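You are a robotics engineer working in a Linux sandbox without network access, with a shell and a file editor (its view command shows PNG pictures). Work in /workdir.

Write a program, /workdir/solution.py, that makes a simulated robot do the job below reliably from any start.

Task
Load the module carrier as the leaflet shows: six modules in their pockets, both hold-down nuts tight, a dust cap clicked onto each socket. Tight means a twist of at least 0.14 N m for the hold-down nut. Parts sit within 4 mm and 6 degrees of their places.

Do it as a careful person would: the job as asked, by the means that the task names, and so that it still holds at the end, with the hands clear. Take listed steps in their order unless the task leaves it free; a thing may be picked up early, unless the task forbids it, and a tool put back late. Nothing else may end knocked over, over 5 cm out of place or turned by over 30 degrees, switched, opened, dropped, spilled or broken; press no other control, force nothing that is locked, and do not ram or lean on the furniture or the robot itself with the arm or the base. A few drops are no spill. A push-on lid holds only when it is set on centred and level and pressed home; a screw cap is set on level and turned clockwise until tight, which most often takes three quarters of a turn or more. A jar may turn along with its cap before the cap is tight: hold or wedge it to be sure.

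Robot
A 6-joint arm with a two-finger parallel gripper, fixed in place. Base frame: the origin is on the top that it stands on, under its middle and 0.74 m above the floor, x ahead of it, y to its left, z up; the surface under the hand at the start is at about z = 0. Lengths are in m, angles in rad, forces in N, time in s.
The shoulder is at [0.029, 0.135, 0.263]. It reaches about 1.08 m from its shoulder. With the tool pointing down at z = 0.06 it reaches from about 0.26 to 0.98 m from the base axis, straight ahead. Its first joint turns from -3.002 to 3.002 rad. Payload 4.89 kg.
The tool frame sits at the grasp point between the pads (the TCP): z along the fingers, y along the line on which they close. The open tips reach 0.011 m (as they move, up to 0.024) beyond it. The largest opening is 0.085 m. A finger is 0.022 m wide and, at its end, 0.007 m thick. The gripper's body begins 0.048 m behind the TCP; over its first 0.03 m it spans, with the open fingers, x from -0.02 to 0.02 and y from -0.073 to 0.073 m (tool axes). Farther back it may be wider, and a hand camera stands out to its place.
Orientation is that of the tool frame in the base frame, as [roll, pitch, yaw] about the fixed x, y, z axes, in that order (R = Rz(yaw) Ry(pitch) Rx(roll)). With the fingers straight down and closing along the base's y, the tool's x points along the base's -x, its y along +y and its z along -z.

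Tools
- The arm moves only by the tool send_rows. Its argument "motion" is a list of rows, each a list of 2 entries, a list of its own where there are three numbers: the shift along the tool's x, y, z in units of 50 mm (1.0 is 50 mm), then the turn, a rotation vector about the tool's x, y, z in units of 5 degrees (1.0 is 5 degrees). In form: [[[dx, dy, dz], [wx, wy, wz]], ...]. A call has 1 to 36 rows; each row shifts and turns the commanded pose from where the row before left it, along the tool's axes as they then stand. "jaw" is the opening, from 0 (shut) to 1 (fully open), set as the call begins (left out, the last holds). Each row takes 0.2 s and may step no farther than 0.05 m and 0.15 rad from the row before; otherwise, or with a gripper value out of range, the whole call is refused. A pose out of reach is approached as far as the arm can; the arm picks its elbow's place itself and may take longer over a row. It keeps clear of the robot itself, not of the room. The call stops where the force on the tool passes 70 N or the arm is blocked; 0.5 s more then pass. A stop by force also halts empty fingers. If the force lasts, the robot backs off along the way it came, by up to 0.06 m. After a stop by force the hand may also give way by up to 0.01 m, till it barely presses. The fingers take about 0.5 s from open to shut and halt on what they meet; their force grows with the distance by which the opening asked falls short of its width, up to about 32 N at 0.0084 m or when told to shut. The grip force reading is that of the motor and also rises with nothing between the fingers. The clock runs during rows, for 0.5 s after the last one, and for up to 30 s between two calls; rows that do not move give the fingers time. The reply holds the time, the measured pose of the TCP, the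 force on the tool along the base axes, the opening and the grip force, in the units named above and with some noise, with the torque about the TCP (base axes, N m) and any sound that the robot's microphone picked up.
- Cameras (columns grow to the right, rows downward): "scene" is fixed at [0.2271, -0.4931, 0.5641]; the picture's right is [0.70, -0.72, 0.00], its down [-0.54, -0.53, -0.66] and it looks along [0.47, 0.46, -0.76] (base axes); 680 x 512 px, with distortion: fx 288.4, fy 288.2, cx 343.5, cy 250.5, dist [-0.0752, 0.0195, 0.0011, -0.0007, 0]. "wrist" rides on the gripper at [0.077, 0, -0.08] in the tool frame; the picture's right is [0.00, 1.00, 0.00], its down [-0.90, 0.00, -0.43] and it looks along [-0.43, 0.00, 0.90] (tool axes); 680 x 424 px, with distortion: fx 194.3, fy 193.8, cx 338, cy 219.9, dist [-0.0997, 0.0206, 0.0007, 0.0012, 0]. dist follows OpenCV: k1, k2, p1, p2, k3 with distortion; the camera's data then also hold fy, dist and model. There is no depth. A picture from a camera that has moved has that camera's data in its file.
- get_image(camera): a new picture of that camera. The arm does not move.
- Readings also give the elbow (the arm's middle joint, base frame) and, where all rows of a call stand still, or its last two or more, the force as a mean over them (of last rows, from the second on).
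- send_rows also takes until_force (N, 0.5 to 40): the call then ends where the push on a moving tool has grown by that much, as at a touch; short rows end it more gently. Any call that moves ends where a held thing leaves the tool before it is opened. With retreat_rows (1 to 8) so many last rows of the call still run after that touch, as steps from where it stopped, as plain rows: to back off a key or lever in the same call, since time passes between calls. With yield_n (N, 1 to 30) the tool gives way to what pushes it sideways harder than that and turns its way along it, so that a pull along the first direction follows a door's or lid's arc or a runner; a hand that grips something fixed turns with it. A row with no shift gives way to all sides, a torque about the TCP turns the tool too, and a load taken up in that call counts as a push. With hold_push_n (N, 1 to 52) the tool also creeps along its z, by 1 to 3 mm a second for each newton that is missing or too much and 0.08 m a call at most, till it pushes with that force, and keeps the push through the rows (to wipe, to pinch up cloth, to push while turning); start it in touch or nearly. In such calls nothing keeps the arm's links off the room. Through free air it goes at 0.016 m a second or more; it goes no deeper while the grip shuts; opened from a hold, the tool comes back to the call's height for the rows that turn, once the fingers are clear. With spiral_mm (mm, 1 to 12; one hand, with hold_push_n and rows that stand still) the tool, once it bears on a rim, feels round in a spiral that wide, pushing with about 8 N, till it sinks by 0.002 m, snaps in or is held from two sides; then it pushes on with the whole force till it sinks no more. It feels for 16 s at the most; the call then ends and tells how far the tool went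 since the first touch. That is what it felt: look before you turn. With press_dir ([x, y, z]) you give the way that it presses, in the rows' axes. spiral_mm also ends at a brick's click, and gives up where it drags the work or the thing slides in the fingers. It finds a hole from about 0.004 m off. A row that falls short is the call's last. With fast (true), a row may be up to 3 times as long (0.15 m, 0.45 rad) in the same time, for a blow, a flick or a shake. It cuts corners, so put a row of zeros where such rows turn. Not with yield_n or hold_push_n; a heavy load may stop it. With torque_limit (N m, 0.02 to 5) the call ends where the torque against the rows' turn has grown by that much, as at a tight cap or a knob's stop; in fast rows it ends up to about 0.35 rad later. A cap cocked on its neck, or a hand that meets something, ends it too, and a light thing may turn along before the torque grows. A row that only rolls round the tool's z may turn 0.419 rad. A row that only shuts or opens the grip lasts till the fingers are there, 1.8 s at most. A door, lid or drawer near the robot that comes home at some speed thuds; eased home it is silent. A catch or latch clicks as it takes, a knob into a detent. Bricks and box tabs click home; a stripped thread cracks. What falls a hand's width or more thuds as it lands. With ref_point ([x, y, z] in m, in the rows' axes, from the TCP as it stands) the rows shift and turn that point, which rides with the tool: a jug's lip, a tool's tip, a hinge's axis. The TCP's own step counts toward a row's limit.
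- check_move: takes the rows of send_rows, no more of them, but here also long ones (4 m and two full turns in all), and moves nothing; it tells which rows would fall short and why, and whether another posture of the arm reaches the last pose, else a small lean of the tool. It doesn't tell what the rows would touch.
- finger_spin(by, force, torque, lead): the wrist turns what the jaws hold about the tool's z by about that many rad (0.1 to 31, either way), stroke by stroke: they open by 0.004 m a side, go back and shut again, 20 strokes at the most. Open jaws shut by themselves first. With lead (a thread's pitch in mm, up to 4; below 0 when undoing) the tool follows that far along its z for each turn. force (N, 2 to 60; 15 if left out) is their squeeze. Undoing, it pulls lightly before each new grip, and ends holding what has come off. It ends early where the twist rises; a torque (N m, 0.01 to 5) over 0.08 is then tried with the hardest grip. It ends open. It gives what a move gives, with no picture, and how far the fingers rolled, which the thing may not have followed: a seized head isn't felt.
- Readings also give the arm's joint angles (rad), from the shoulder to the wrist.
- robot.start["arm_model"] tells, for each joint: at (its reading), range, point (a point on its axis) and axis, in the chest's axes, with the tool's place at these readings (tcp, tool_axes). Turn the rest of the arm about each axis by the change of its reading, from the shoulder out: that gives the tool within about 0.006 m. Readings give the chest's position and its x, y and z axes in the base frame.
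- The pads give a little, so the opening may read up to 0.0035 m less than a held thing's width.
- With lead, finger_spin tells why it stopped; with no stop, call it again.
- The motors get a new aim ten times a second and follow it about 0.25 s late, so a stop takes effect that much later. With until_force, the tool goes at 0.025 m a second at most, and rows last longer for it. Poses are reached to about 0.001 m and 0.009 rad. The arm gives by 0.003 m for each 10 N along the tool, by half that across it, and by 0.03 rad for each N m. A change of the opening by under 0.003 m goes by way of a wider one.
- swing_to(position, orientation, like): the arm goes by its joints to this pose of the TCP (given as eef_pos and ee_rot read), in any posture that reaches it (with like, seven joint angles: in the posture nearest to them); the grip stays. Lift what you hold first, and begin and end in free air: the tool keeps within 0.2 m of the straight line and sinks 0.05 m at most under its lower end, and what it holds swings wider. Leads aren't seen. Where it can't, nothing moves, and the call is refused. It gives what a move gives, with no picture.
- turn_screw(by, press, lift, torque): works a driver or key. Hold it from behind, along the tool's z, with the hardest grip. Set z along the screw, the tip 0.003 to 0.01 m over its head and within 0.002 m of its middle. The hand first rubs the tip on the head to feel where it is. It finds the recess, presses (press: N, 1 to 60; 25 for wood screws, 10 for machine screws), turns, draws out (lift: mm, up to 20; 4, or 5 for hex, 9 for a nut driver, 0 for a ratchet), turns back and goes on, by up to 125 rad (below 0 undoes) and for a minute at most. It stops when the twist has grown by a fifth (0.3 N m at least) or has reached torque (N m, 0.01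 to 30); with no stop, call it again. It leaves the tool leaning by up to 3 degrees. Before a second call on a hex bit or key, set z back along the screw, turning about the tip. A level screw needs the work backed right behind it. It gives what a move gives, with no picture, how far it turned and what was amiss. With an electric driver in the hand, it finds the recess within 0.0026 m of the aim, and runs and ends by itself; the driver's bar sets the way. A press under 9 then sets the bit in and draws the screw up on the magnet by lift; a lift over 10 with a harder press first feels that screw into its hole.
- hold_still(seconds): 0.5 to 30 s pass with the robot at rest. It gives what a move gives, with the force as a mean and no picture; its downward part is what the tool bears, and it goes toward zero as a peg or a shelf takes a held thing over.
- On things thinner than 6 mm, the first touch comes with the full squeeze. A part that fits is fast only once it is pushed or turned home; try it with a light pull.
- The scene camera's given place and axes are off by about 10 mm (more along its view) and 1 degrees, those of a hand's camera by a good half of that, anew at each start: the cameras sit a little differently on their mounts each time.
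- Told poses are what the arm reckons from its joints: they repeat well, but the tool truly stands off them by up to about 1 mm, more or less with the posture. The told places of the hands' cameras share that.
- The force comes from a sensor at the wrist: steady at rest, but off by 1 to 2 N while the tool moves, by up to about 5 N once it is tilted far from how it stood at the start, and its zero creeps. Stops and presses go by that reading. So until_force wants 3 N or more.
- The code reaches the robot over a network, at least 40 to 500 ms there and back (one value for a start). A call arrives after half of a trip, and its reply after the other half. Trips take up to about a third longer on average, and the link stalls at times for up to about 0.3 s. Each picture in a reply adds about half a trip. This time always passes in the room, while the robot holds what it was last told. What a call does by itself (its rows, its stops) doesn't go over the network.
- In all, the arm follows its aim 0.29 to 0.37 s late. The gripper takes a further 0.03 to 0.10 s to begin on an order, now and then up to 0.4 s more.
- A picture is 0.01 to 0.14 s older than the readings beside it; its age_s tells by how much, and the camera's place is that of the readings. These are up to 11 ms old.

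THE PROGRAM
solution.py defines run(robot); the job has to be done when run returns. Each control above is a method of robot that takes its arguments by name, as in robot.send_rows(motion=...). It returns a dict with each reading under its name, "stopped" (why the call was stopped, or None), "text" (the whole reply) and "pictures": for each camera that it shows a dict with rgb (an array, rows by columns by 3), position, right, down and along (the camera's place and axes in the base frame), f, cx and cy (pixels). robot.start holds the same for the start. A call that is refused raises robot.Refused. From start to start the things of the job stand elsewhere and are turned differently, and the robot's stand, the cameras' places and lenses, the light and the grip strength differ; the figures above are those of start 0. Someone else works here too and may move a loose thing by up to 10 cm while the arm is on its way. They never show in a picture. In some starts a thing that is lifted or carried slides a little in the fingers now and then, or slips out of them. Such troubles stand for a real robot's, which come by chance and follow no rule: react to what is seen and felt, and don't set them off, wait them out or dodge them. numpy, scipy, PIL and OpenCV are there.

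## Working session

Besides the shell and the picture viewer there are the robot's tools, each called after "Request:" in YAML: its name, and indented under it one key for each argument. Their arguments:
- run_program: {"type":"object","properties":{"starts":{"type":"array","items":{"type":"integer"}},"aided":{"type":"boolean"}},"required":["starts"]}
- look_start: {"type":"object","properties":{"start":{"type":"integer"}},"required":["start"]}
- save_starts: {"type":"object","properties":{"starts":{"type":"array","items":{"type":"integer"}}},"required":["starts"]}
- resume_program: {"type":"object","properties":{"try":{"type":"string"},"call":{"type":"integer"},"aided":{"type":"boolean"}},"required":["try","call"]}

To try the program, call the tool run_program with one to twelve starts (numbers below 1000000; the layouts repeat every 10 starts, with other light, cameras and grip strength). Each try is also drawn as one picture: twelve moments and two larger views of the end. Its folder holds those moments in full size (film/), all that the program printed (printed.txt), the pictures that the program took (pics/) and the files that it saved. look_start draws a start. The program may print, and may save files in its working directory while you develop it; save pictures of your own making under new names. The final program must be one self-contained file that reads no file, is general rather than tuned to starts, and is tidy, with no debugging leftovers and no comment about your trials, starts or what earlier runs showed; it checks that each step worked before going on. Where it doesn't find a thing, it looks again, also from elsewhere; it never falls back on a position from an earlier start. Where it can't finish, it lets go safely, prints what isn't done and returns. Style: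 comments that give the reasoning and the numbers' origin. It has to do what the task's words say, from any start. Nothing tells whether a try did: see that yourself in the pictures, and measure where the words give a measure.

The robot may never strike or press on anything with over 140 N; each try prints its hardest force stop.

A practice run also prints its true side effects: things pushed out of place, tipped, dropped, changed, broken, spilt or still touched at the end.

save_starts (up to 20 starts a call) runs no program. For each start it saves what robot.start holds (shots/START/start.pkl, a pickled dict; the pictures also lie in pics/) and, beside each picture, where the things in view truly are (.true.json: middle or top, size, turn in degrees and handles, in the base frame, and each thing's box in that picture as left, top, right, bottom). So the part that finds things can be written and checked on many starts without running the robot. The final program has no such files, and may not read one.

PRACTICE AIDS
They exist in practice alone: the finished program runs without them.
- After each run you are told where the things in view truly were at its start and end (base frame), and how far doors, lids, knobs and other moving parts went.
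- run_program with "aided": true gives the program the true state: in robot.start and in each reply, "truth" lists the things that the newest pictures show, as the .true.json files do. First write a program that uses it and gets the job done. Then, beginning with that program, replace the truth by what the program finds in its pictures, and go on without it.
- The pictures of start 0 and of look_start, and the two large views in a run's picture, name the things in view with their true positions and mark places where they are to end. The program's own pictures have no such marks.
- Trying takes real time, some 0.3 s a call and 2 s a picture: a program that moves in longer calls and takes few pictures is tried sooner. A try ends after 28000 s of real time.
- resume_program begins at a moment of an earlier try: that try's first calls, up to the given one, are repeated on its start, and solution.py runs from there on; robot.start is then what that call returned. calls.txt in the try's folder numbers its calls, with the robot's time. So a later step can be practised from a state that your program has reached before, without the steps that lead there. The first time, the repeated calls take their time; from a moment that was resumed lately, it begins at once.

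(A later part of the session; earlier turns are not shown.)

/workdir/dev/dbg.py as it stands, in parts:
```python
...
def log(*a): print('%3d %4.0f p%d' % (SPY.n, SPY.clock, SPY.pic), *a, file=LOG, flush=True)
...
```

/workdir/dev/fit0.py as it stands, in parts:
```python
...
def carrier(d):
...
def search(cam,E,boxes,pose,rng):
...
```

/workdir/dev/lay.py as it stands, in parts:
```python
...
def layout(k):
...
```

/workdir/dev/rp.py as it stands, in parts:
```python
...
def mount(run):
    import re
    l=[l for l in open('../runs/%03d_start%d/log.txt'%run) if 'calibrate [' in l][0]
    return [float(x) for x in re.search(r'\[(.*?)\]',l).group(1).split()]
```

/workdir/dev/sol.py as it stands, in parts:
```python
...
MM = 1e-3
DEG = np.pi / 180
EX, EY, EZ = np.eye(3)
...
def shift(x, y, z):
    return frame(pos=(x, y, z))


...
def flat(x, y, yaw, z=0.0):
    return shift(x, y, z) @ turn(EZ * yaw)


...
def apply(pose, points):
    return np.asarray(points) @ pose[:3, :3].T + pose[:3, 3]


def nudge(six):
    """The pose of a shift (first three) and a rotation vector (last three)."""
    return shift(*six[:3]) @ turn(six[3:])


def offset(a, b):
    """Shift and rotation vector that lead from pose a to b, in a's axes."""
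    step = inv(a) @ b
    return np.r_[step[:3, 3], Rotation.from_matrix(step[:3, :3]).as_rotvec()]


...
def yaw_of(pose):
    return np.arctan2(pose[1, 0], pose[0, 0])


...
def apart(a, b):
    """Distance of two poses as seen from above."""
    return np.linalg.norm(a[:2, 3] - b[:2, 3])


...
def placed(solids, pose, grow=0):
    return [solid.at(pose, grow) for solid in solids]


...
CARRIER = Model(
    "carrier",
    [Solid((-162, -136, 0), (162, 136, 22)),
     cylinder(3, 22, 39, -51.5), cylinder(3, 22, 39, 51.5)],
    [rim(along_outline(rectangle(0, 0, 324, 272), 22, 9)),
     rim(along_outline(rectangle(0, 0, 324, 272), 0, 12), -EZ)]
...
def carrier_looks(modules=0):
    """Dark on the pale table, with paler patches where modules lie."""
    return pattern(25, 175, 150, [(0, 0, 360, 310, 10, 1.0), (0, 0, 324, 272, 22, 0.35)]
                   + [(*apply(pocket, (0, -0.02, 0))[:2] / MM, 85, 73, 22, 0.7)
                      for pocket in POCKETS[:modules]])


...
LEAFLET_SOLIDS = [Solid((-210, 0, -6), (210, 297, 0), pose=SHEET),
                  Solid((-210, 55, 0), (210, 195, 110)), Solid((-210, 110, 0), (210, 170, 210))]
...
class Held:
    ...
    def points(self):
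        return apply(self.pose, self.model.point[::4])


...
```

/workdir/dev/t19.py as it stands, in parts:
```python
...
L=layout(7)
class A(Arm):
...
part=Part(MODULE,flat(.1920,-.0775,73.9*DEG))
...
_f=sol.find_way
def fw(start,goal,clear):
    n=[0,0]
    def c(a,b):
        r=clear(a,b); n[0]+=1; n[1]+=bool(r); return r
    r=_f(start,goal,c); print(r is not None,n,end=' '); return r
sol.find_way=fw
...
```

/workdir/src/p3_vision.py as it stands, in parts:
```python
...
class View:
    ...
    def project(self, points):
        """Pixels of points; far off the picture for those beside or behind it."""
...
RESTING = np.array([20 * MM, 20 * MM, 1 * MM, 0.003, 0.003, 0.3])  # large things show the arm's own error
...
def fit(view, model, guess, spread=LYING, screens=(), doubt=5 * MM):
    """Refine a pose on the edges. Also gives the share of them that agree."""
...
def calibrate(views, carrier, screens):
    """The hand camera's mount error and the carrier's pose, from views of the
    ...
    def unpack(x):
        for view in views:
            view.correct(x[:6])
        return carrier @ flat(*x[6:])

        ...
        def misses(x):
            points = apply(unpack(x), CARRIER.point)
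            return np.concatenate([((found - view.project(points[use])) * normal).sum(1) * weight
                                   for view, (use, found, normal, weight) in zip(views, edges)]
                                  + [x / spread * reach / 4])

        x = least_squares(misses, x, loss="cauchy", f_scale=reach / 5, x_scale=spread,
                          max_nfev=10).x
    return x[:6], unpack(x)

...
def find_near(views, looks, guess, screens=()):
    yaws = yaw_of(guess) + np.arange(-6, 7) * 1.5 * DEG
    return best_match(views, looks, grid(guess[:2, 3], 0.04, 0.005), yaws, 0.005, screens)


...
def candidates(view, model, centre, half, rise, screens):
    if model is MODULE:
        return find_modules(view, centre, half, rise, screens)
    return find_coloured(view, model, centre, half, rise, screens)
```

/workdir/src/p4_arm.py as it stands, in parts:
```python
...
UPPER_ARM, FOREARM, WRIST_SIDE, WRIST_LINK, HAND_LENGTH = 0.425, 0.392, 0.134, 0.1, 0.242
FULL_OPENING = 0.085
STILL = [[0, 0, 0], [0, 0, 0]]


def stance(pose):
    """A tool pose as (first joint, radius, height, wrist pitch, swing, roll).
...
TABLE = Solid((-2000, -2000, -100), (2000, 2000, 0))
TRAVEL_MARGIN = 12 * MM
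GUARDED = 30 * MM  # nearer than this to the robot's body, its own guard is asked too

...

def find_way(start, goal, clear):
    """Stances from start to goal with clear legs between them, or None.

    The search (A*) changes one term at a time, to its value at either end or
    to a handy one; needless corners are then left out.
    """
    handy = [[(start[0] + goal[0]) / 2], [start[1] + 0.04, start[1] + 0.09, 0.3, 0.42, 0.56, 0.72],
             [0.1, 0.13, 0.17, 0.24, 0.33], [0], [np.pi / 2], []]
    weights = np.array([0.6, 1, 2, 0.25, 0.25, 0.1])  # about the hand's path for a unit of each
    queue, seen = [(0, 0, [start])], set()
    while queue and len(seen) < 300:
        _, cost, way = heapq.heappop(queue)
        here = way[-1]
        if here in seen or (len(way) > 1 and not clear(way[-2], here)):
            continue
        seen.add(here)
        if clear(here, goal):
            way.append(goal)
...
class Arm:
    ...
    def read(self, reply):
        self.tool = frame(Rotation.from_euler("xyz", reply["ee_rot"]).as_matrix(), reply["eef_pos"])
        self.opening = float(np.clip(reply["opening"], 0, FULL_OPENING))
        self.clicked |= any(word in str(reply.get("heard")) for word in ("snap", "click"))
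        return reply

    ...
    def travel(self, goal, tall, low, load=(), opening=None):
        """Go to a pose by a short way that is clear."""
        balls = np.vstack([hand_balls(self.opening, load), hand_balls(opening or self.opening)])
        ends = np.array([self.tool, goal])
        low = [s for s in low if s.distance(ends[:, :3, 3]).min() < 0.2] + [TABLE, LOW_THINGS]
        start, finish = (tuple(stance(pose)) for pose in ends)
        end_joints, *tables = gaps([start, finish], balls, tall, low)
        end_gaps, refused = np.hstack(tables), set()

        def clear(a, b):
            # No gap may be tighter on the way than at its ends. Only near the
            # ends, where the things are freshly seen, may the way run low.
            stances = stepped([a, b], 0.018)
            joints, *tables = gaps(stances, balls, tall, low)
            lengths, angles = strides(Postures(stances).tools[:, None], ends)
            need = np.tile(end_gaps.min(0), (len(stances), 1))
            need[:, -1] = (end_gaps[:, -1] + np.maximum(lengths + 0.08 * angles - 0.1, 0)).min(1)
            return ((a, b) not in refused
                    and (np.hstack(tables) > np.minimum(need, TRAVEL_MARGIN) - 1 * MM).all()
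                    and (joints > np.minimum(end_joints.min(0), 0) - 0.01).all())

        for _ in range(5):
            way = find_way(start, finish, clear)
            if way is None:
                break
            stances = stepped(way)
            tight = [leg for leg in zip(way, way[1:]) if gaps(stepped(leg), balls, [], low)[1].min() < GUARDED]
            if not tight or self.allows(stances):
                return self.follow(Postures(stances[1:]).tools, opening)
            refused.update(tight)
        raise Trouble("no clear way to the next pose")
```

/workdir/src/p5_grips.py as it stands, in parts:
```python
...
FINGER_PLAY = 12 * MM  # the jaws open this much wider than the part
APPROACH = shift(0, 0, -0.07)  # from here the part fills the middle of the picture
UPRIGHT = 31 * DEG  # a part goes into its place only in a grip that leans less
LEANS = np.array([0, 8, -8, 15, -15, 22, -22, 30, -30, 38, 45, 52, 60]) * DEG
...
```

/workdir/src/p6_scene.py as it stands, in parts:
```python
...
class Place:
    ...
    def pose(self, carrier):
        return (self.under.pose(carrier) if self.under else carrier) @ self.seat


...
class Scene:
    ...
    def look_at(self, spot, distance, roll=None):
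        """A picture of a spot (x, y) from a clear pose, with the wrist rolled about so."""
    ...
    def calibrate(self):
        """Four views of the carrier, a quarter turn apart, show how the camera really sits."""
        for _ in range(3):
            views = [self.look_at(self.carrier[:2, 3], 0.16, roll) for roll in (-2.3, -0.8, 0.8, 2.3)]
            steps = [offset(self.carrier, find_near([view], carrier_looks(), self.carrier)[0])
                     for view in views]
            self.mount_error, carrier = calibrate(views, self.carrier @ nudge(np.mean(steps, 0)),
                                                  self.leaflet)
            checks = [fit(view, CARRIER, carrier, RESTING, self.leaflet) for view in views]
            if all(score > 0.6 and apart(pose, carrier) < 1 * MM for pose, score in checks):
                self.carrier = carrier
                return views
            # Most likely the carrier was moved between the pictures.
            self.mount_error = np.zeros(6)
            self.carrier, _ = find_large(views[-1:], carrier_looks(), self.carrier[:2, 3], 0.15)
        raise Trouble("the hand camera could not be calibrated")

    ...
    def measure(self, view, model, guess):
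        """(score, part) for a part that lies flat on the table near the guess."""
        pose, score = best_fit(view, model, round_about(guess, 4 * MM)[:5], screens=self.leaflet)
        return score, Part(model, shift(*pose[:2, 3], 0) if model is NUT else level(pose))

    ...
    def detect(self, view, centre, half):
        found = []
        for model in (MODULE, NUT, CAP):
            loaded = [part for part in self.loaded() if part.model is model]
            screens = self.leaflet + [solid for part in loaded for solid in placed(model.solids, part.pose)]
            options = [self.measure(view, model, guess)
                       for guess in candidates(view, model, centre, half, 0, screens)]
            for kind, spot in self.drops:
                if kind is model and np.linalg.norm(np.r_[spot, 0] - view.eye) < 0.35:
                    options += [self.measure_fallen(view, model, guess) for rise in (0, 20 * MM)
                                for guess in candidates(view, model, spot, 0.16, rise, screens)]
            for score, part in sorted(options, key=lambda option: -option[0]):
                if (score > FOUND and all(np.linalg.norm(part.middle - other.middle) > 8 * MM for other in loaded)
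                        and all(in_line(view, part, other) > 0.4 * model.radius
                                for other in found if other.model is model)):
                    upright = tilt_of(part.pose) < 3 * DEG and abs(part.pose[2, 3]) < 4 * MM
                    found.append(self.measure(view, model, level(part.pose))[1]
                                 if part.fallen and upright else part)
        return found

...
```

```bash
cd /workdir; python3 - <<'E'
s=open('src/p4_arm.py').read()
s=s.replace('''def find_way(start, goal, clear):
    """Stances from start to goal with clear legs between them, or None.

    The search (A*) changes one term at a time, to its value at either end or
    to a handy one; needless corners are then left out.
    """''','''def find_way(start, goal, back, clear):
    """Stances from start to goal with clear legs between them, or None.

    The search (A*) sets out from start, or from the stance back behind it. It
    changes one term at a time, to its value at either end or to a handy one;
    needless corners are then left out.
    """''')
s=s.replace("queue, seen = [(0, 0, [start])], set()","queue, seen = [(0, 0, [start]), (1, 0.1, [start, back])], set()")
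s=s.replace('''        start, finish = (tuple(stance(pose)) for pose in ends)
''','''        start, finish, back = (tuple(stance(pose)) for pose in (*ends, self.tool @ APPROACH))
''')
s=s.replace("def clear(a, b):","def clear(margin, a, b):").replace("np.minimum(need, TRAVEL_MARGIN)","np.minimum(need, margin)")
s=s.replace('''        for _ in range(5):
            way = find_way(start, finish, clear)
            if way is None:
                break
''','''        for margin in TRAVEL_MARGINS:
            way = find_way(start, finish, back, functools.partial(clear, margin))
            if way is None:
                continue
''')
s=s.replace("TRAVEL_MARGIN = 12 * MM\n","TRAVEL_MARGINS = np.array([12, 10, 8, 5, 3]) * MM  # the room asked for, try by try\n")
s=s.replace("FULL_OPENING = 0.085\n","FULL_OPENING = 0.085\nAPPROACH = shift(0, 0, -0.07)  # from so far back a part fills the middle of the picture\n")
s=s.replace("# No gap may be tighter on the way than at its ends. Only near the","# No gap may be tighter than the margin or than at the ends. Only near the")
open('src/p4_arm.py','w').write(s)
s=open('src/p5_grips.py').read()
s=s.replace("APPROACH = shift(0, 0, -0.07)  # from here the part fills the middle of the picture\n","")
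open('src/p5_grips.py','w').write(s)

s=open('src/p3_vision.py').read()
s=s.replace('''            points = apply(unpack(x), CARRIER.point)
            return np.concatenate([((found - view.project(points[use])) * normal).sum(1) * weight
                                   for view, (use, found, normal, weight) in zip(views, edges)]
                                  + [x / spread * reach / 4])

        x = least_squares(misses, x, loss="cauchy", f_scale=reach / 5, x_scale=spread,
                          max_nfev=10).x
''','''            points = apply(unpack(x), CARRIER.point)
            miss = np.concatenate([((found - view.project(points[use])) * normal).sum(1) * weight
                                   for view, (use, found, normal, weight) in zip(views, edges)])
            # Stray edges count less and less (Cauchy); the spread always counts in full.
            return np.r_[np.sign(miss) * np.sqrt(np.log1p((5 * miss / reach) ** 2)), 2 * x / spread]

        x = least_squares(misses, x, x_scale=spread, max_nfev=10).x
''')
open('src/p3_vision.py','w').write(s)

s=open('src/p6_scene.py').read()
s=s.replace('''        """Four views of the carrier, a quarter turn apart, show how the camera really sits."""
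        for _ in range(3):
            views = [self.look_at(self.carrier[:2, 3], 0.16, roll) for roll in (-2.3, -0.8, 0.8, 2.3)]
''','''        """Four views of the carrier, a quarter turn apart, show how the camera really sits.
        They are taken over its two ends in turn: from one spot, a turned camera
        could not be told from a turned carrier."""
        for _ in range(3):
            views = [self.look_at(apply(self.carrier, EX * x)[:2], 0.16, roll)
                     for x, roll in ((0.06, -2.3), (-0.06, -0.8), (0.06, 0.8), (-0.06, 2.3))]
''')
s=s.replace('''            if all(score > 0.6 and apart(pose, carrier) < 1 * MM for pose, score in checks):''','''            if (all(score > 0.6 and apart(pose, carrier) < 1.5 * MM for pose, score in checks)
                    and np.linalg.norm(self.mount_error[3:]) < 2.5 * DEG):''')
s=s.replace("abs(part.pose[2, 3]) < 4 * MM","part.pose[2, 3] < 4 * MM")
s=s.replace('''            options = [self.measure(view, model, guess)
                       for guess in candidates(view, model, centre, half, 0, screens)]
''','''            known = [part.pose for part in self.loose if part.model is model and not part.fallen
                     and np.abs(part.middle[:2] - centre).max() < half]
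            options = [self.measure(view, model, guess)
                       for guess in known + candidates(view, model, centre, half, 0, screens)]
''')
open('src/p6_scene.py','w').write(s)
E
dev/mk.sh; cd dev; sed -i 's/def fw(start,goal,clear)/def fw(start,goal,back,clear)/; s/_f(start,goal,c)/_f(start,goal,back,c)/' t19.py; python3 t19.py | tail -14 | sort | uniq -c
cat > t20.py <<'E'
from lay import *
import sys,re
for d in sorted(glob.glob('../runs/01[01]_*'))[int(sys.argv[1])::2]:
    run=(int(d[8:11]),int(d.split('start')[1])); L=layout(run[1]%10)
    l=open(d+'/log.txt').read(); m=re.search(r'find_carrier \((\S+) (\S+) \S+ y(\S+)',l); c=flat(float(m[1]),float(m[2]),float(m[3])*DEG)
    views=[view(run,k) for k in (5,6,7,8)]
    steps=[offset(c,find_near([v],carrier_looks(),c)[0]) for v in views]
    e,cc=calibrate(views,c@nudge(np.mean(steps,0)),placed(LEAFLET_SOLIDS,L['leaflet']))
    print(run,np.round(e*1e3,1),np.round(mount(run),1),np.round(np.mean(steps,0)[5]/DEG,1),np.round((yaw_of(cc)-yaw_of(L['carrier']))/DEG%180,1),[ '%.2f'%fit(v,CARRIER,cc,RESTING)[1] for v in views])
E
(python3 t20.py 0 & python3 t20.py 1; wait)
```

```text
      6 True [35, 7] ok 17
      3 True [36, 7] ok 17
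      2 True [38, 7] ok 17
      1 True [73, 10] ok 15
      2 True [77, 12] ok 15
(10, 6) [-2.2  1.3  5.1  1.5  3.5  2. ] [-2.3  1.3  5.1  1.5  3.9  1.3] -0.4 179.4 ['1.00', '1.00', '0.90', '1.00']
(10, 9) [ 0.5  4.1 -1.5 -5.2 -4.9 -2.3] [ 0.6  4.1 -1.5 -5.2 -5.2 -1.9] -1.1 0.4 ['0.99', '0.99', '1.00', '1.00']
(11, 21) [ 3.7  0.8  5.1 -2.5  2.4  1.7] [ 4.   0.8  5.1 -2.5  0.8  4.9] 0.8 179.8 ['1.00', '1.00', '1.00', '1.00']
(11, 24) [ 2.2 -3.1 -0.8 -1.4 -0.7 -4.6] [  -9.9   -2.7   -0.5   -1.9   64.4 -139. ] -0.4 0.6 ['1.00', '1.00', '1.00', '1.00']
(11, 28) [ 2.5 -4.9  5.1 -0.6 -7.1 -2.8] [ 2.8 -4.9  5.1 -0.6 -8.8  0.5] -0.4 179.7 ['1.00', '1.00', '1.00', '1.00']
(11, 31) [  2.5   0.4  -6.8 -15.   -0.2   0. ] [  2.6   0.3  -6.8 -15.2  -0.8   1. ] -0.7 0.1 ['1.00', '1.00', '1.00', '1.00']
(11, 34) [-3.8  1.5 -1.4 -3.9  5.5  3.1] [-4.   1.5 -1.3 -3.9  6.5  1.3] 0.0 0.3 ['1.00', '1.00', '0.99', '1.00']
(11, 37) [  4.7   1.8  -7.2 -11.9   2.7   0.9] [  4.8   1.8  -7.2 -12.    2.1   2. ] -0.8 179.8 ['0.99', '0.97', '0.99', '1.00']
(10, 3) [-1.2  1.5 -2.2 10.5 -8.6 -3.8] [-1.   1.5 -2.2 10.7 -9.7 -1.6] 0.0 0.3 ['1.00', '1.00', '0.99', '1.00']
(10, 7) [ 0.1  0.1 -0.1  2.4  5.   1.4] [-0.1  0.1 -0.1  2.5  6.  -0.6] 0.0 179.4 ['0.99', '0.99', '0.98', '1.00']
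(11, 20) [ 7.1 -4.6  0.5 -2.9  1.2 -1.4] [ 7.2 -4.6  0.5 -2.9  0.8 -0.8] 0.4 0.2 ['1.00', '1.00', '1.00', '1.00']
(11, 22) [ 7.1 -6.9 -1.2 -4.3  3.2 -1.1] [ 7.  -6.9 -1.2 -4.4  3.4 -1.6] 0.0 0.6 ['1.00', '1.00', '1.00', '1.00']
(11, 25) [-1.   1.4 -9.4 -3.2  8.1  4.2] [-1.1  1.4 -9.4 -3.2  8.9  2.8] 0.0 0.0 ['1.00', '1.00', '1.00', '1.00']
(11, 29) [ -1.4  -7.9  -8.8 -10.8   4.4   2.3] [ -1.5  -7.9  -8.8 -11.    4.7   1.9] 0.8 179.2 ['0.99', '1.00', '1.00', '1.00']
(11, 32) [-4.1  4.1 11.7 -7.5 -4.5 -0.5] [-4.   4.1 11.7 -7.5 -5.   0.4] 0.0 179.4 ['1.00', '1.00', '1.00', '1.00']
(11, 36) [ 3.5  0.4  1.8 -5.7  0.7 -1.9] [ 3.4  0.4  1.8 -5.8  1.6 -4.1] -0.4 179.7 ['1.00', '1.00', '0.91', '1.00']
```

```bash
cd /workdir; ls; ls src dev; wc -l src/*.py; ls runs | tail -30
```

```text
dev
pics
runs
shots
solution.py
src
start0
dev:
dbg.py
e1.py
e2.py
e3.py
e4.py
e5.py
e6.py
fit0.py
fit1.py
lay.py
mk.sh
mock.py
rp.py
sol.py
sol_old.py
t1.py
t10.py
t11.py
t12.py
t13.py
t14.py
t15.py
t16.py
t17.py
t18.py
t19.py
t2.py
t20.py
t3.py
t4.py
t5.py
t6.py
t7.py
t8.py
t9.py
v0.py
xlib.py

src:
p1_geometry.py
p2_models.py
p3_vision.py
p4_arm.py
p5_grips.py
p6_scene.py
p7_plan.py
p8_job.py
  149 src/p1_geometry.py
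  204 src/p2_models.py
  289 src/p3_vision.py
  273 src/p4_arm.py
   54 src/p5_grips.py
  314 src/p6_scene.py
  173 src/p7_plan.py
  362 src/p8_job.py
 1818 total
002_start0
003_start10
004_start10
005_start10
006_start10
007_start9
008_start0
009_start0
010_start3
010_start6
010_start7
010_start9
011_start20
011_start21
011_start22
011_start24
011_start25
011_start28
011_start29
011_start31
011_start32
011_start34
011_start36
011_start37
```

```bash
cd /workdir; cat src/p1_geometry.py src/p2_models.py
```

```text
"""Load the module carrier: six modules, two hold-down nuts, six dust caps.

The hand camera is first calibrated on the carrier. Each part is then found
in a survey, measured close up by fitting its edges, gripped, measured again
in the fingers next to its place, put in by touch, and checked. Parts that
lie too near or too far for an upright hand are first brought within reach.

Lengths are in m and angles in rad; a pose is a 4 x 4 matrix. Sizes of parts
are written in mm and were measured by multi-view fits in hand pictures.
"""
import collections
import functools
import heapq
import itertools

import cv2
import numpy as np
from scipy.optimize import least_squares
from scipy.spatial.transform import Rotation

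MM = 1e-3
DEG = np.pi / 180
EX, EY, EZ = np.eye(3)


class Trouble(Exception):
    """A step did not work; the caller looks again and retries or gives up."""


# ---------------------------------------------------------------- geometry

def frame(rot=np.eye(3), pos=(0, 0, 0)):
    pose = np.eye(4)
    pose[:3, :3], pose[:3, 3] = rot, pos
    return pose


def shift(x, y, z):
    return frame(pos=(x, y, z))


def turn(rotvec):
    return frame(Rotation.from_rotvec(rotvec).as_matrix())


def flat(x, y, yaw, z=0.0):
    return shift(x, y, z) @ turn(EZ * yaw)


def inv(pose):
    return frame(pose[:3, :3].T, -pose[:3, :3].T @ pose[:3, 3])


def apply(pose, points):
    return np.asarray(points) @ pose[:3, :3].T + pose[:3, 3]


def nudge(six):
    """The pose of a shift (first three) and a rotation vector (last three)."""
    return shift(*six[:3]) @ turn(six[3:])


def offset(a, b):
    """Shift and rotation vector that lead from pose a to b, in a's axes."""
    step = inv(a) @ b
    return np.r_[step[:3, 3], Rotation.from_matrix(step[:3, :3]).as_rotvec()]


def unit(v):
    return v / np.maximum(np.linalg.norm(v, axis=-1, keepdims=True), 1e-12)


def wrap(angle):
    return (angle + np.pi) % (2 * np.pi) - np.pi


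def yaw_of(pose):
    return np.arctan2(pose[1, 0], pose[0, 0])


def tilt_of(pose):
    return np.arccos(np.clip(pose[2, 2], -1, 1))


def level(pose, z=0.0):
    return flat(pose[0, 3], pose[1, 3], yaw_of(pose), z)


def apart(a, b):
    """Distance of two poses as seen from above."""
    return np.linalg.norm(a[:2, 3] - b[:2, 3])


class Solid:
    """A box from corner lo to hi (mm), or the upright cylinder inside it."""

    def __init__(self, lo, hi, round_=False, pose=np.eye(4)):
        self.lo, self.hi = np.minimum(lo, hi), np.maximum(lo, hi)
        self.round, self.pose = round_, pose
        self.middle, self.half = (self.lo + self.hi) * MM / 2, (self.hi - self.lo) * MM / 2

    def at(self, pose, grow=0):
        return Solid(self.lo - grow, self.hi + grow, self.round, pose @ self.pose)

    def local(self, points):
        return (points - self.pose[:3, 3]) @ self.pose[:3, :3] - self.middle

    def distance(self, points):
        """Distance of points from the surface, below zero inside."""
        p = self.local(points)
        d = np.abs(p) - self.half
        if self.round:
            rim = np.hypot(p[..., 0], p[..., 1]) - self.half[0]
            d = np.stack([rim, d[..., 2]], -1)
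        return np.linalg.norm(np.maximum(d, 0), axis=-1) + np.minimum(d.max(-1), 0)

    def crossed(self, eye, points, grow=0.0, upto=1.0):
        """Which sight lines pass through it within upto times their length."""
        start = self.local(eye)
        way = self.local(points) - start
        way = np.where(np.abs(way) < 1e-9, 1e-9, way)
        half = self.half + grow
        a, b = (-half - start) / way, (half - start) / way
        enter, leave = np.minimum(a, b).max(-1), np.maximum(a, b).min(-1)
        if self.round:
            square = (way[..., :2] ** 2).sum(-1)
            nearest = -(way[..., :2] * start[..., :2]).sum(-1) / square
            miss = (start[..., :2] ** 2).sum(-1) - half[0] ** 2
            chord = np.sqrt(np.maximum(nearest ** 2 - miss / square, 0))
            enter = np.maximum(enter, nearest - chord)
            leave = np.minimum(leave, nearest + chord)
        return (enter < leave) & (enter < upto) & (leave > 0)


def cylinder(radius, z0, z1, x=0, y=0):
    return Solid((x - radius, y - radius, z0), (x + radius, y + radius, z1), True)


def placed(solids, pose, grow=0):
    return [solid.at(pose, grow) for solid in solids]


def hidden(solids, eye, points, grow=0.0, upto=1.0):
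    out = np.zeros(np.broadcast(eye, points).shape[:-1], bool)
    for solid in solids:
        out |= solid.crossed(eye, points, grow, upto)
    return out


# ------------------------------------------------------------------ models

# Mixes of red, green and blue in which the different edges stand out.
GREY = np.array([1, 1, 1]) / 3
RED = np.array([1.0, 0, 0])
REDNESS = np.array([1, -0.5, -0.5])
YELLOWNESS = np.array([0.5, 0.5, -1])
GREENNESS = np.array([-1.0, 1, 0])


def rectangle(x, y, width, height):
    w, h = width / 2, height / 2
    return [(x - w, y - h), (x + w, y - h), (x + w, y + h), (x - w, y + h)]


def along_outline(corners, z, pitch):
    """Points along an anticlockwise outline and their outward normals."""
    points, normals = [], []
    for a, b in zip(np.array(corners, float), np.roll(corners, -1, 0)):
        length = np.linalg.norm(b - a)
        trim = min(0.1 * length + 1, 5)  # blur rounds the corners
        count = max(2, round(length / pitch))
        for s in np.linspace(trim, length - trim, count):
            points.append([*(a + (b - a) * s / length), z])
            normals.append([b[1] - a[1], a[0] - b[0], 0])
    return np.array(points) * MM, unit(np.array(normals))


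def along_circle(x, y, radius, z, count):
    angle = np.arange(count) * 2 * np.pi / count
    normals = np.c_[np.cos(angle), np.sin(angle), 0 * angle]
    return (normals * radius + (x, y, z)) * MM, normals


def mark(ring, mix, wall=0):
    """An edge on a level face, with more of mix inside the ring than outside.

    With wall = 1 it counts only where the wall under it faces the camera,
    with -1 only where that wall is turned away.
    """
    points, out = ring
    n = len(points)
    return dict(point=points, face=np.tile(EZ, (n, 1)), side=out,
                mix=np.tile(mix, (n, 1)), wall=np.full(n, wall), mark=np.ones(n, bool))


def rim(ring, face=EZ, wall=0):
    """An edge of the body, between the given face and the ring's wall."""
    edges = mark(ring, GREY, wall)
    return dict(edges, face=np.tile(face, (len(ring[0]), 1)), mark=~edges["mark"])


def box_rims(lo, hi, pitch):
    """The edges of a box, counted only where they are its outline."""
    corners = [(lo[0], lo[1]), (hi[0], lo[1]), (hi[0], hi[1]), (lo[0], hi[1])]
    rims = [rim(along_outline(corners, hi[2], pitch), EZ, -1),
            rim(along_outline(corners, lo[2], pitch), -EZ, -1)]
    heights = np.linspace(lo[2], hi[2], 6)[1:-1]
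    for (x, y), (face, side) in zip(corners, [(-EX, -EY), (EX, -EY), (EX, EY), (-EX, EY)]):
        points = np.array([(x, y, z) for z in heights]) * MM
        rims.append(rim((points, np.tile(side, (4, 1))), face, -1))
    return rims


class Model:
    """A thing's solids and edge samples; colour sets it off from the table."""

    def __init__(self, name, solids, edges, colour):
        self.name, self.solids, self.colour = name, solids, colour
        for key in edges[0]:
            setattr(self, key, np.concatenate([group[key] for group in edges]))
        self.hull = self.point[~self.mark]
        self.radius = np.hypot(self.hull[:, 0], self.hull[:, 1]).max()

    def lowest(self, pose):
        return apply(pose, self.hull)[:, 2].min()


def pattern(step, half_width, half_height, patches, hue=2, pose=np.eye(4)):
    """Rough looks for searching: grid points (m), their colours, and the mixes
    that are compared: shade and two hues, weighted by hue.

    Each patch is (x, y, width, height, z, rgb); later ones cover earlier ones.
    """
    points, colours = [], []
    for x in np.arange(-half_width, half_width + 1, step):
        for y in np.arange(-half_height, half_height + 1, step):
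            over = [p for p in patches if abs(x - p[0]) <= p[2] / 2 and abs(y - p[1]) <= p[3] / 2]
            if over:
                points.append((x, y, over[-1][4]))
                colours.append(np.ones(3) * over[-1][5])
    mixes = np.array([GREY, hue * GREENNESS, hue * YELLOWNESS], np.float32).T
    return apply(pose, np.array(points) * MM), np.array(colours), mixes


# The carrier is the same after a half turn. Its pockets leave a module 2.3 mm
# of play all round; the sockets point outward, as the leaflet shows.
CARRIER_TOP, POCKET_FLOOR, STUD_TOP = 22 * MM, 6 * MM, 39 * MM
POCKETS = [turn(EZ * half) @ shift(x * MM, 64 * MM, POCKET_FLOOR)
           for half in (0, np.pi) for x in (-103, 0, 103)]
STUDS = [shift(x * MM, 0, CARRIER_TOP) for x in (-51.5, 51.5)]
POCKET_OUTLINE = [(-45.3, -58.3), (45.3, -58.3), (45.3, 20.3),
                  (13.2, 20.3), (13.2, 58.3), (-45.3, 58.3)]
CARRIER = Model(
    "carrier",
    [Solid((-162, -136, 0), (162, 136, 22)),
     cylinder(3, 22, 39, -51.5), cylinder(3, 22, 39, 51.5)],
    [rim(along_outline(rectangle(0, 0, 324, 272), 22, 9)),
     rim(along_outline(rectangle(0, 0, 324, 272), 0, 12), -EZ)]
    + [mark(along_outline(apply(pocket, np.c_[POCKET_OUTLINE, np.zeros(6)] * MM)[:, :2] / MM,
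                          22, 16), -GREY, -1) for pocket in POCKETS],
    -GREY)


def carrier_looks(modules=0):
    """Dark on the pale table, with paler patches where modules lie."""
    return pattern(25, 175, 150, [(0, 0, 360, 310, 10, 1.0), (0, 0, 324, 272, 22, 0.35)]
                   + [(*apply(pocket, (0, -0.02, 0))[:2] / MM, 85, 73, 22, 0.7)
                      for pocket in POCKETS[:modules]])


# A module: an L-shaped board with a coil, a green dot, two chips, a label and
# the tall socket with its pale rim. The components reach up to 16 mm.
SOCKET = shift(-16 * MM, 43.4 * MM, 30 * MM)  # the middle of the socket's top
BOARD_OUTLINE = [(-42.7, -55.7), (42.7, -55.7), (42.7, 17.5),
                 (10.3, 17.5), (10.3, 55.7), (-42.7, 55.7)]
# On the table its green sets it off; in a pocket it is brighter than the gap round it.
MODULE, SEATED = (Model(
    "module",
    [Solid((-42.7, -55.7, 0), (42.7, 17.5, 11)), Solid((-42.7, 17, 0), (10.3, 55.7, 11)),
     Solid((-39, 35.4, 11), (7, 51.4, 30))],
    [rim(along_outline(BOARD_OUTLINE, 11, 8)), rim(along_outline(BOARD_OUTLINE, 0, 16), -EZ),
     mark(along_circle(-25.8, -26.4, 7.3, 15.6, 18), RED),
     mark(along_circle(25.9, 1.6, 4.7, 16.3, 14), GREENNESS),
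     mark(along_outline(rectangle(-12, 11.5, 22.2, 16.2), 14.5, 4), -GREY, -1),
     mark(along_outline(rectangle(-16, 43.4, 41.6, 11.7), 30.2, 3), -GREY),
     mark(along_outline(rectangle(-16, 43.4, 46.3, 16.3), 30.2, 3), GREY, 1)],
    colour) for colour in (YELLOWNESS, GREY))
BOARD_GREEN = (0.81, 0.85, 0.73)
MODULE_LOOKS = pattern(4, 48, 60, [
    (30, 42, 40, 40, 13, 0.93), (0, -19, 86, 74, 13, BOARD_GREEN),
    (-16, 30, 54, 26, 13, BOARD_GREEN), (-26, -26, 18, 18, 13, (0.45, 0.38, 0.3)),
    (-26, -26, 11, 11, 13, (0.62, 0.4, 0.25)), (26, 2, 10, 10, 13, (0.72, 0.95, 0.79)),
    (-12, 11.5, 22, 16, 13, 0.42), (0.5, -22, 8, 8, 13, 0.42), (28, -36, 16, 20, 13, 0.92),
    (-16, 43, 46, 16, 24, 0.32)], hue=5.5)  # glints change its shades, but hardly its hues

# A cap: a box with a rib on top. Clicked home, it overlaps the socket by 8 mm.
CAP_BODY, CAP_RIB = ((-25.6, -10.5, 0.6), (25.6, 10.5, 10.7)), ((-13.8, -2.3, 10.7), (13.8, 2.3, 20.4))
CAP_SEAT = SOCKET @ shift(0, 0, -8 * MM)
CAP = Model("cap", [Solid(*CAP_BODY), Solid(*CAP_RIB)],
            box_rims(*CAP_BODY, 1.6) + box_rims(*CAP_RIB, 1.6), REDNESS)

# A nut: a wide flange and a knurled hub with an M6 hole (1 mm pitch).
NUT_START = 6.5 * MM  # it drops onto its stud to this far above where it is tight
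NUT = Model(
    "nut", [cylinder(23.8, 0.4, 4.2), cylinder(13.5, 4.2, 22.3)],
    [rim(along_circle(0, 0, 23.8, 4.2, 48), wall=-1), rim(along_circle(0, 0, 23.8, 0.4, 48), -EZ),
     rim(along_circle(0, 0, 13.5, 22.3, 32)), mark(along_circle(0, 0, 3.2, 22.3, 12), -RED)],
    YELLOWNESS)

# Turns about its x axis in which a part that fell can lie: on a face, or on two edges.
RESTS = {MODULE: (0,), CAP: (0, 90, 130, 180), NUT: (0, 120, 180)}

# The leaflet: an A3 sheet that leans back by 27 degrees on a prop; its frame
# is in the middle of its lower edge. The patches are its title and drawings.
SHEET = turn(EX * 63 * DEG)
LEAFLET_SOLIDS = [Solid((-210, 0, -6), (210, 297, 0), pose=SHEET),
                  Solid((-210, 55, 0), (210, 195, 110)), Solid((-210, 110, 0), (210, 170, 210))]
LEAFLET_LOOKS = pattern(14, 203, 140, [
    (x, y - 148, w, h, 0, shade) for x, y, w, h, shade in [
        (0, 148, 420, 297, 1.0), (-69, 283, 242, 18, 0.6), (-148, 191, 76, 50, 0.25),
        (-48, 190, 76, 50, 0.55), (52, 188, 76, 50, 0.5), (151, 186, 76, 50, 0.6),
        (-152, 53, 76, 50, 0.6), (-27, 72, 112, 74, 0.3), (125, 63, 122, 104, 0.3)]],
    pose=SHEET @ shift(0, 148 * MM, 0))
WALL = Solid((-2000, 210, 0), (2000, 700, 1500))  # the room ends behind the leaflet's prop

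# The robot's own stand: plate, the column under it, the arm's foot on it, and
# the pole at its corner.
POLE = cylinder(28, 100, 1200, -85, -175)
STAND = [Solid((-120, -220, 70), (150, 132, 100)), cylinder(100, 0, 70, 15, 0),
         cylinder(74, 100, 200, 60, 0), cylinder(45, 100, 120, -85, -175), POLE]

# The hand camera's nominal pose in the tool frame, as the task tells it.
MOUNT = frame(np.array([(0, 1, 0), (-0.9026, 0, -0.4305), (-0.4305, 0, 0.9026)]).T,
              (0.0769, 0, -0.0801))


def tip_reach(opening):
    """How far the tips stand beyond the TCP: they swing on 57 mm links,
    from 11 mm when fully open to 24 mm when shut."""
    return np.sqrt(0.057 ** 2 - (opening / 2 - 0.0062) ** 2) - 0.0327


def hand_solids(opening):
    """Pads, finger backs, links and palm in the tool frame: what hides things."""
    w, tip = opening / 2 / MM, tip_reach(opening) / MM
    solids = [Solid((-30, -75, -140), (22, 75, -48))]
    for s in (1, -1):
        solids += [Solid((-11, s * w, tip - 38), (11, s * (w + 7.5), tip - 1)),
                   Solid((-8, s * (w + 7), tip - 38), (8, s * (w + 15), tip - 7)),
                   Solid((-20, s * (w + 2), -50), (17, s * (w + 35), tip - 39))]
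    return solids
```

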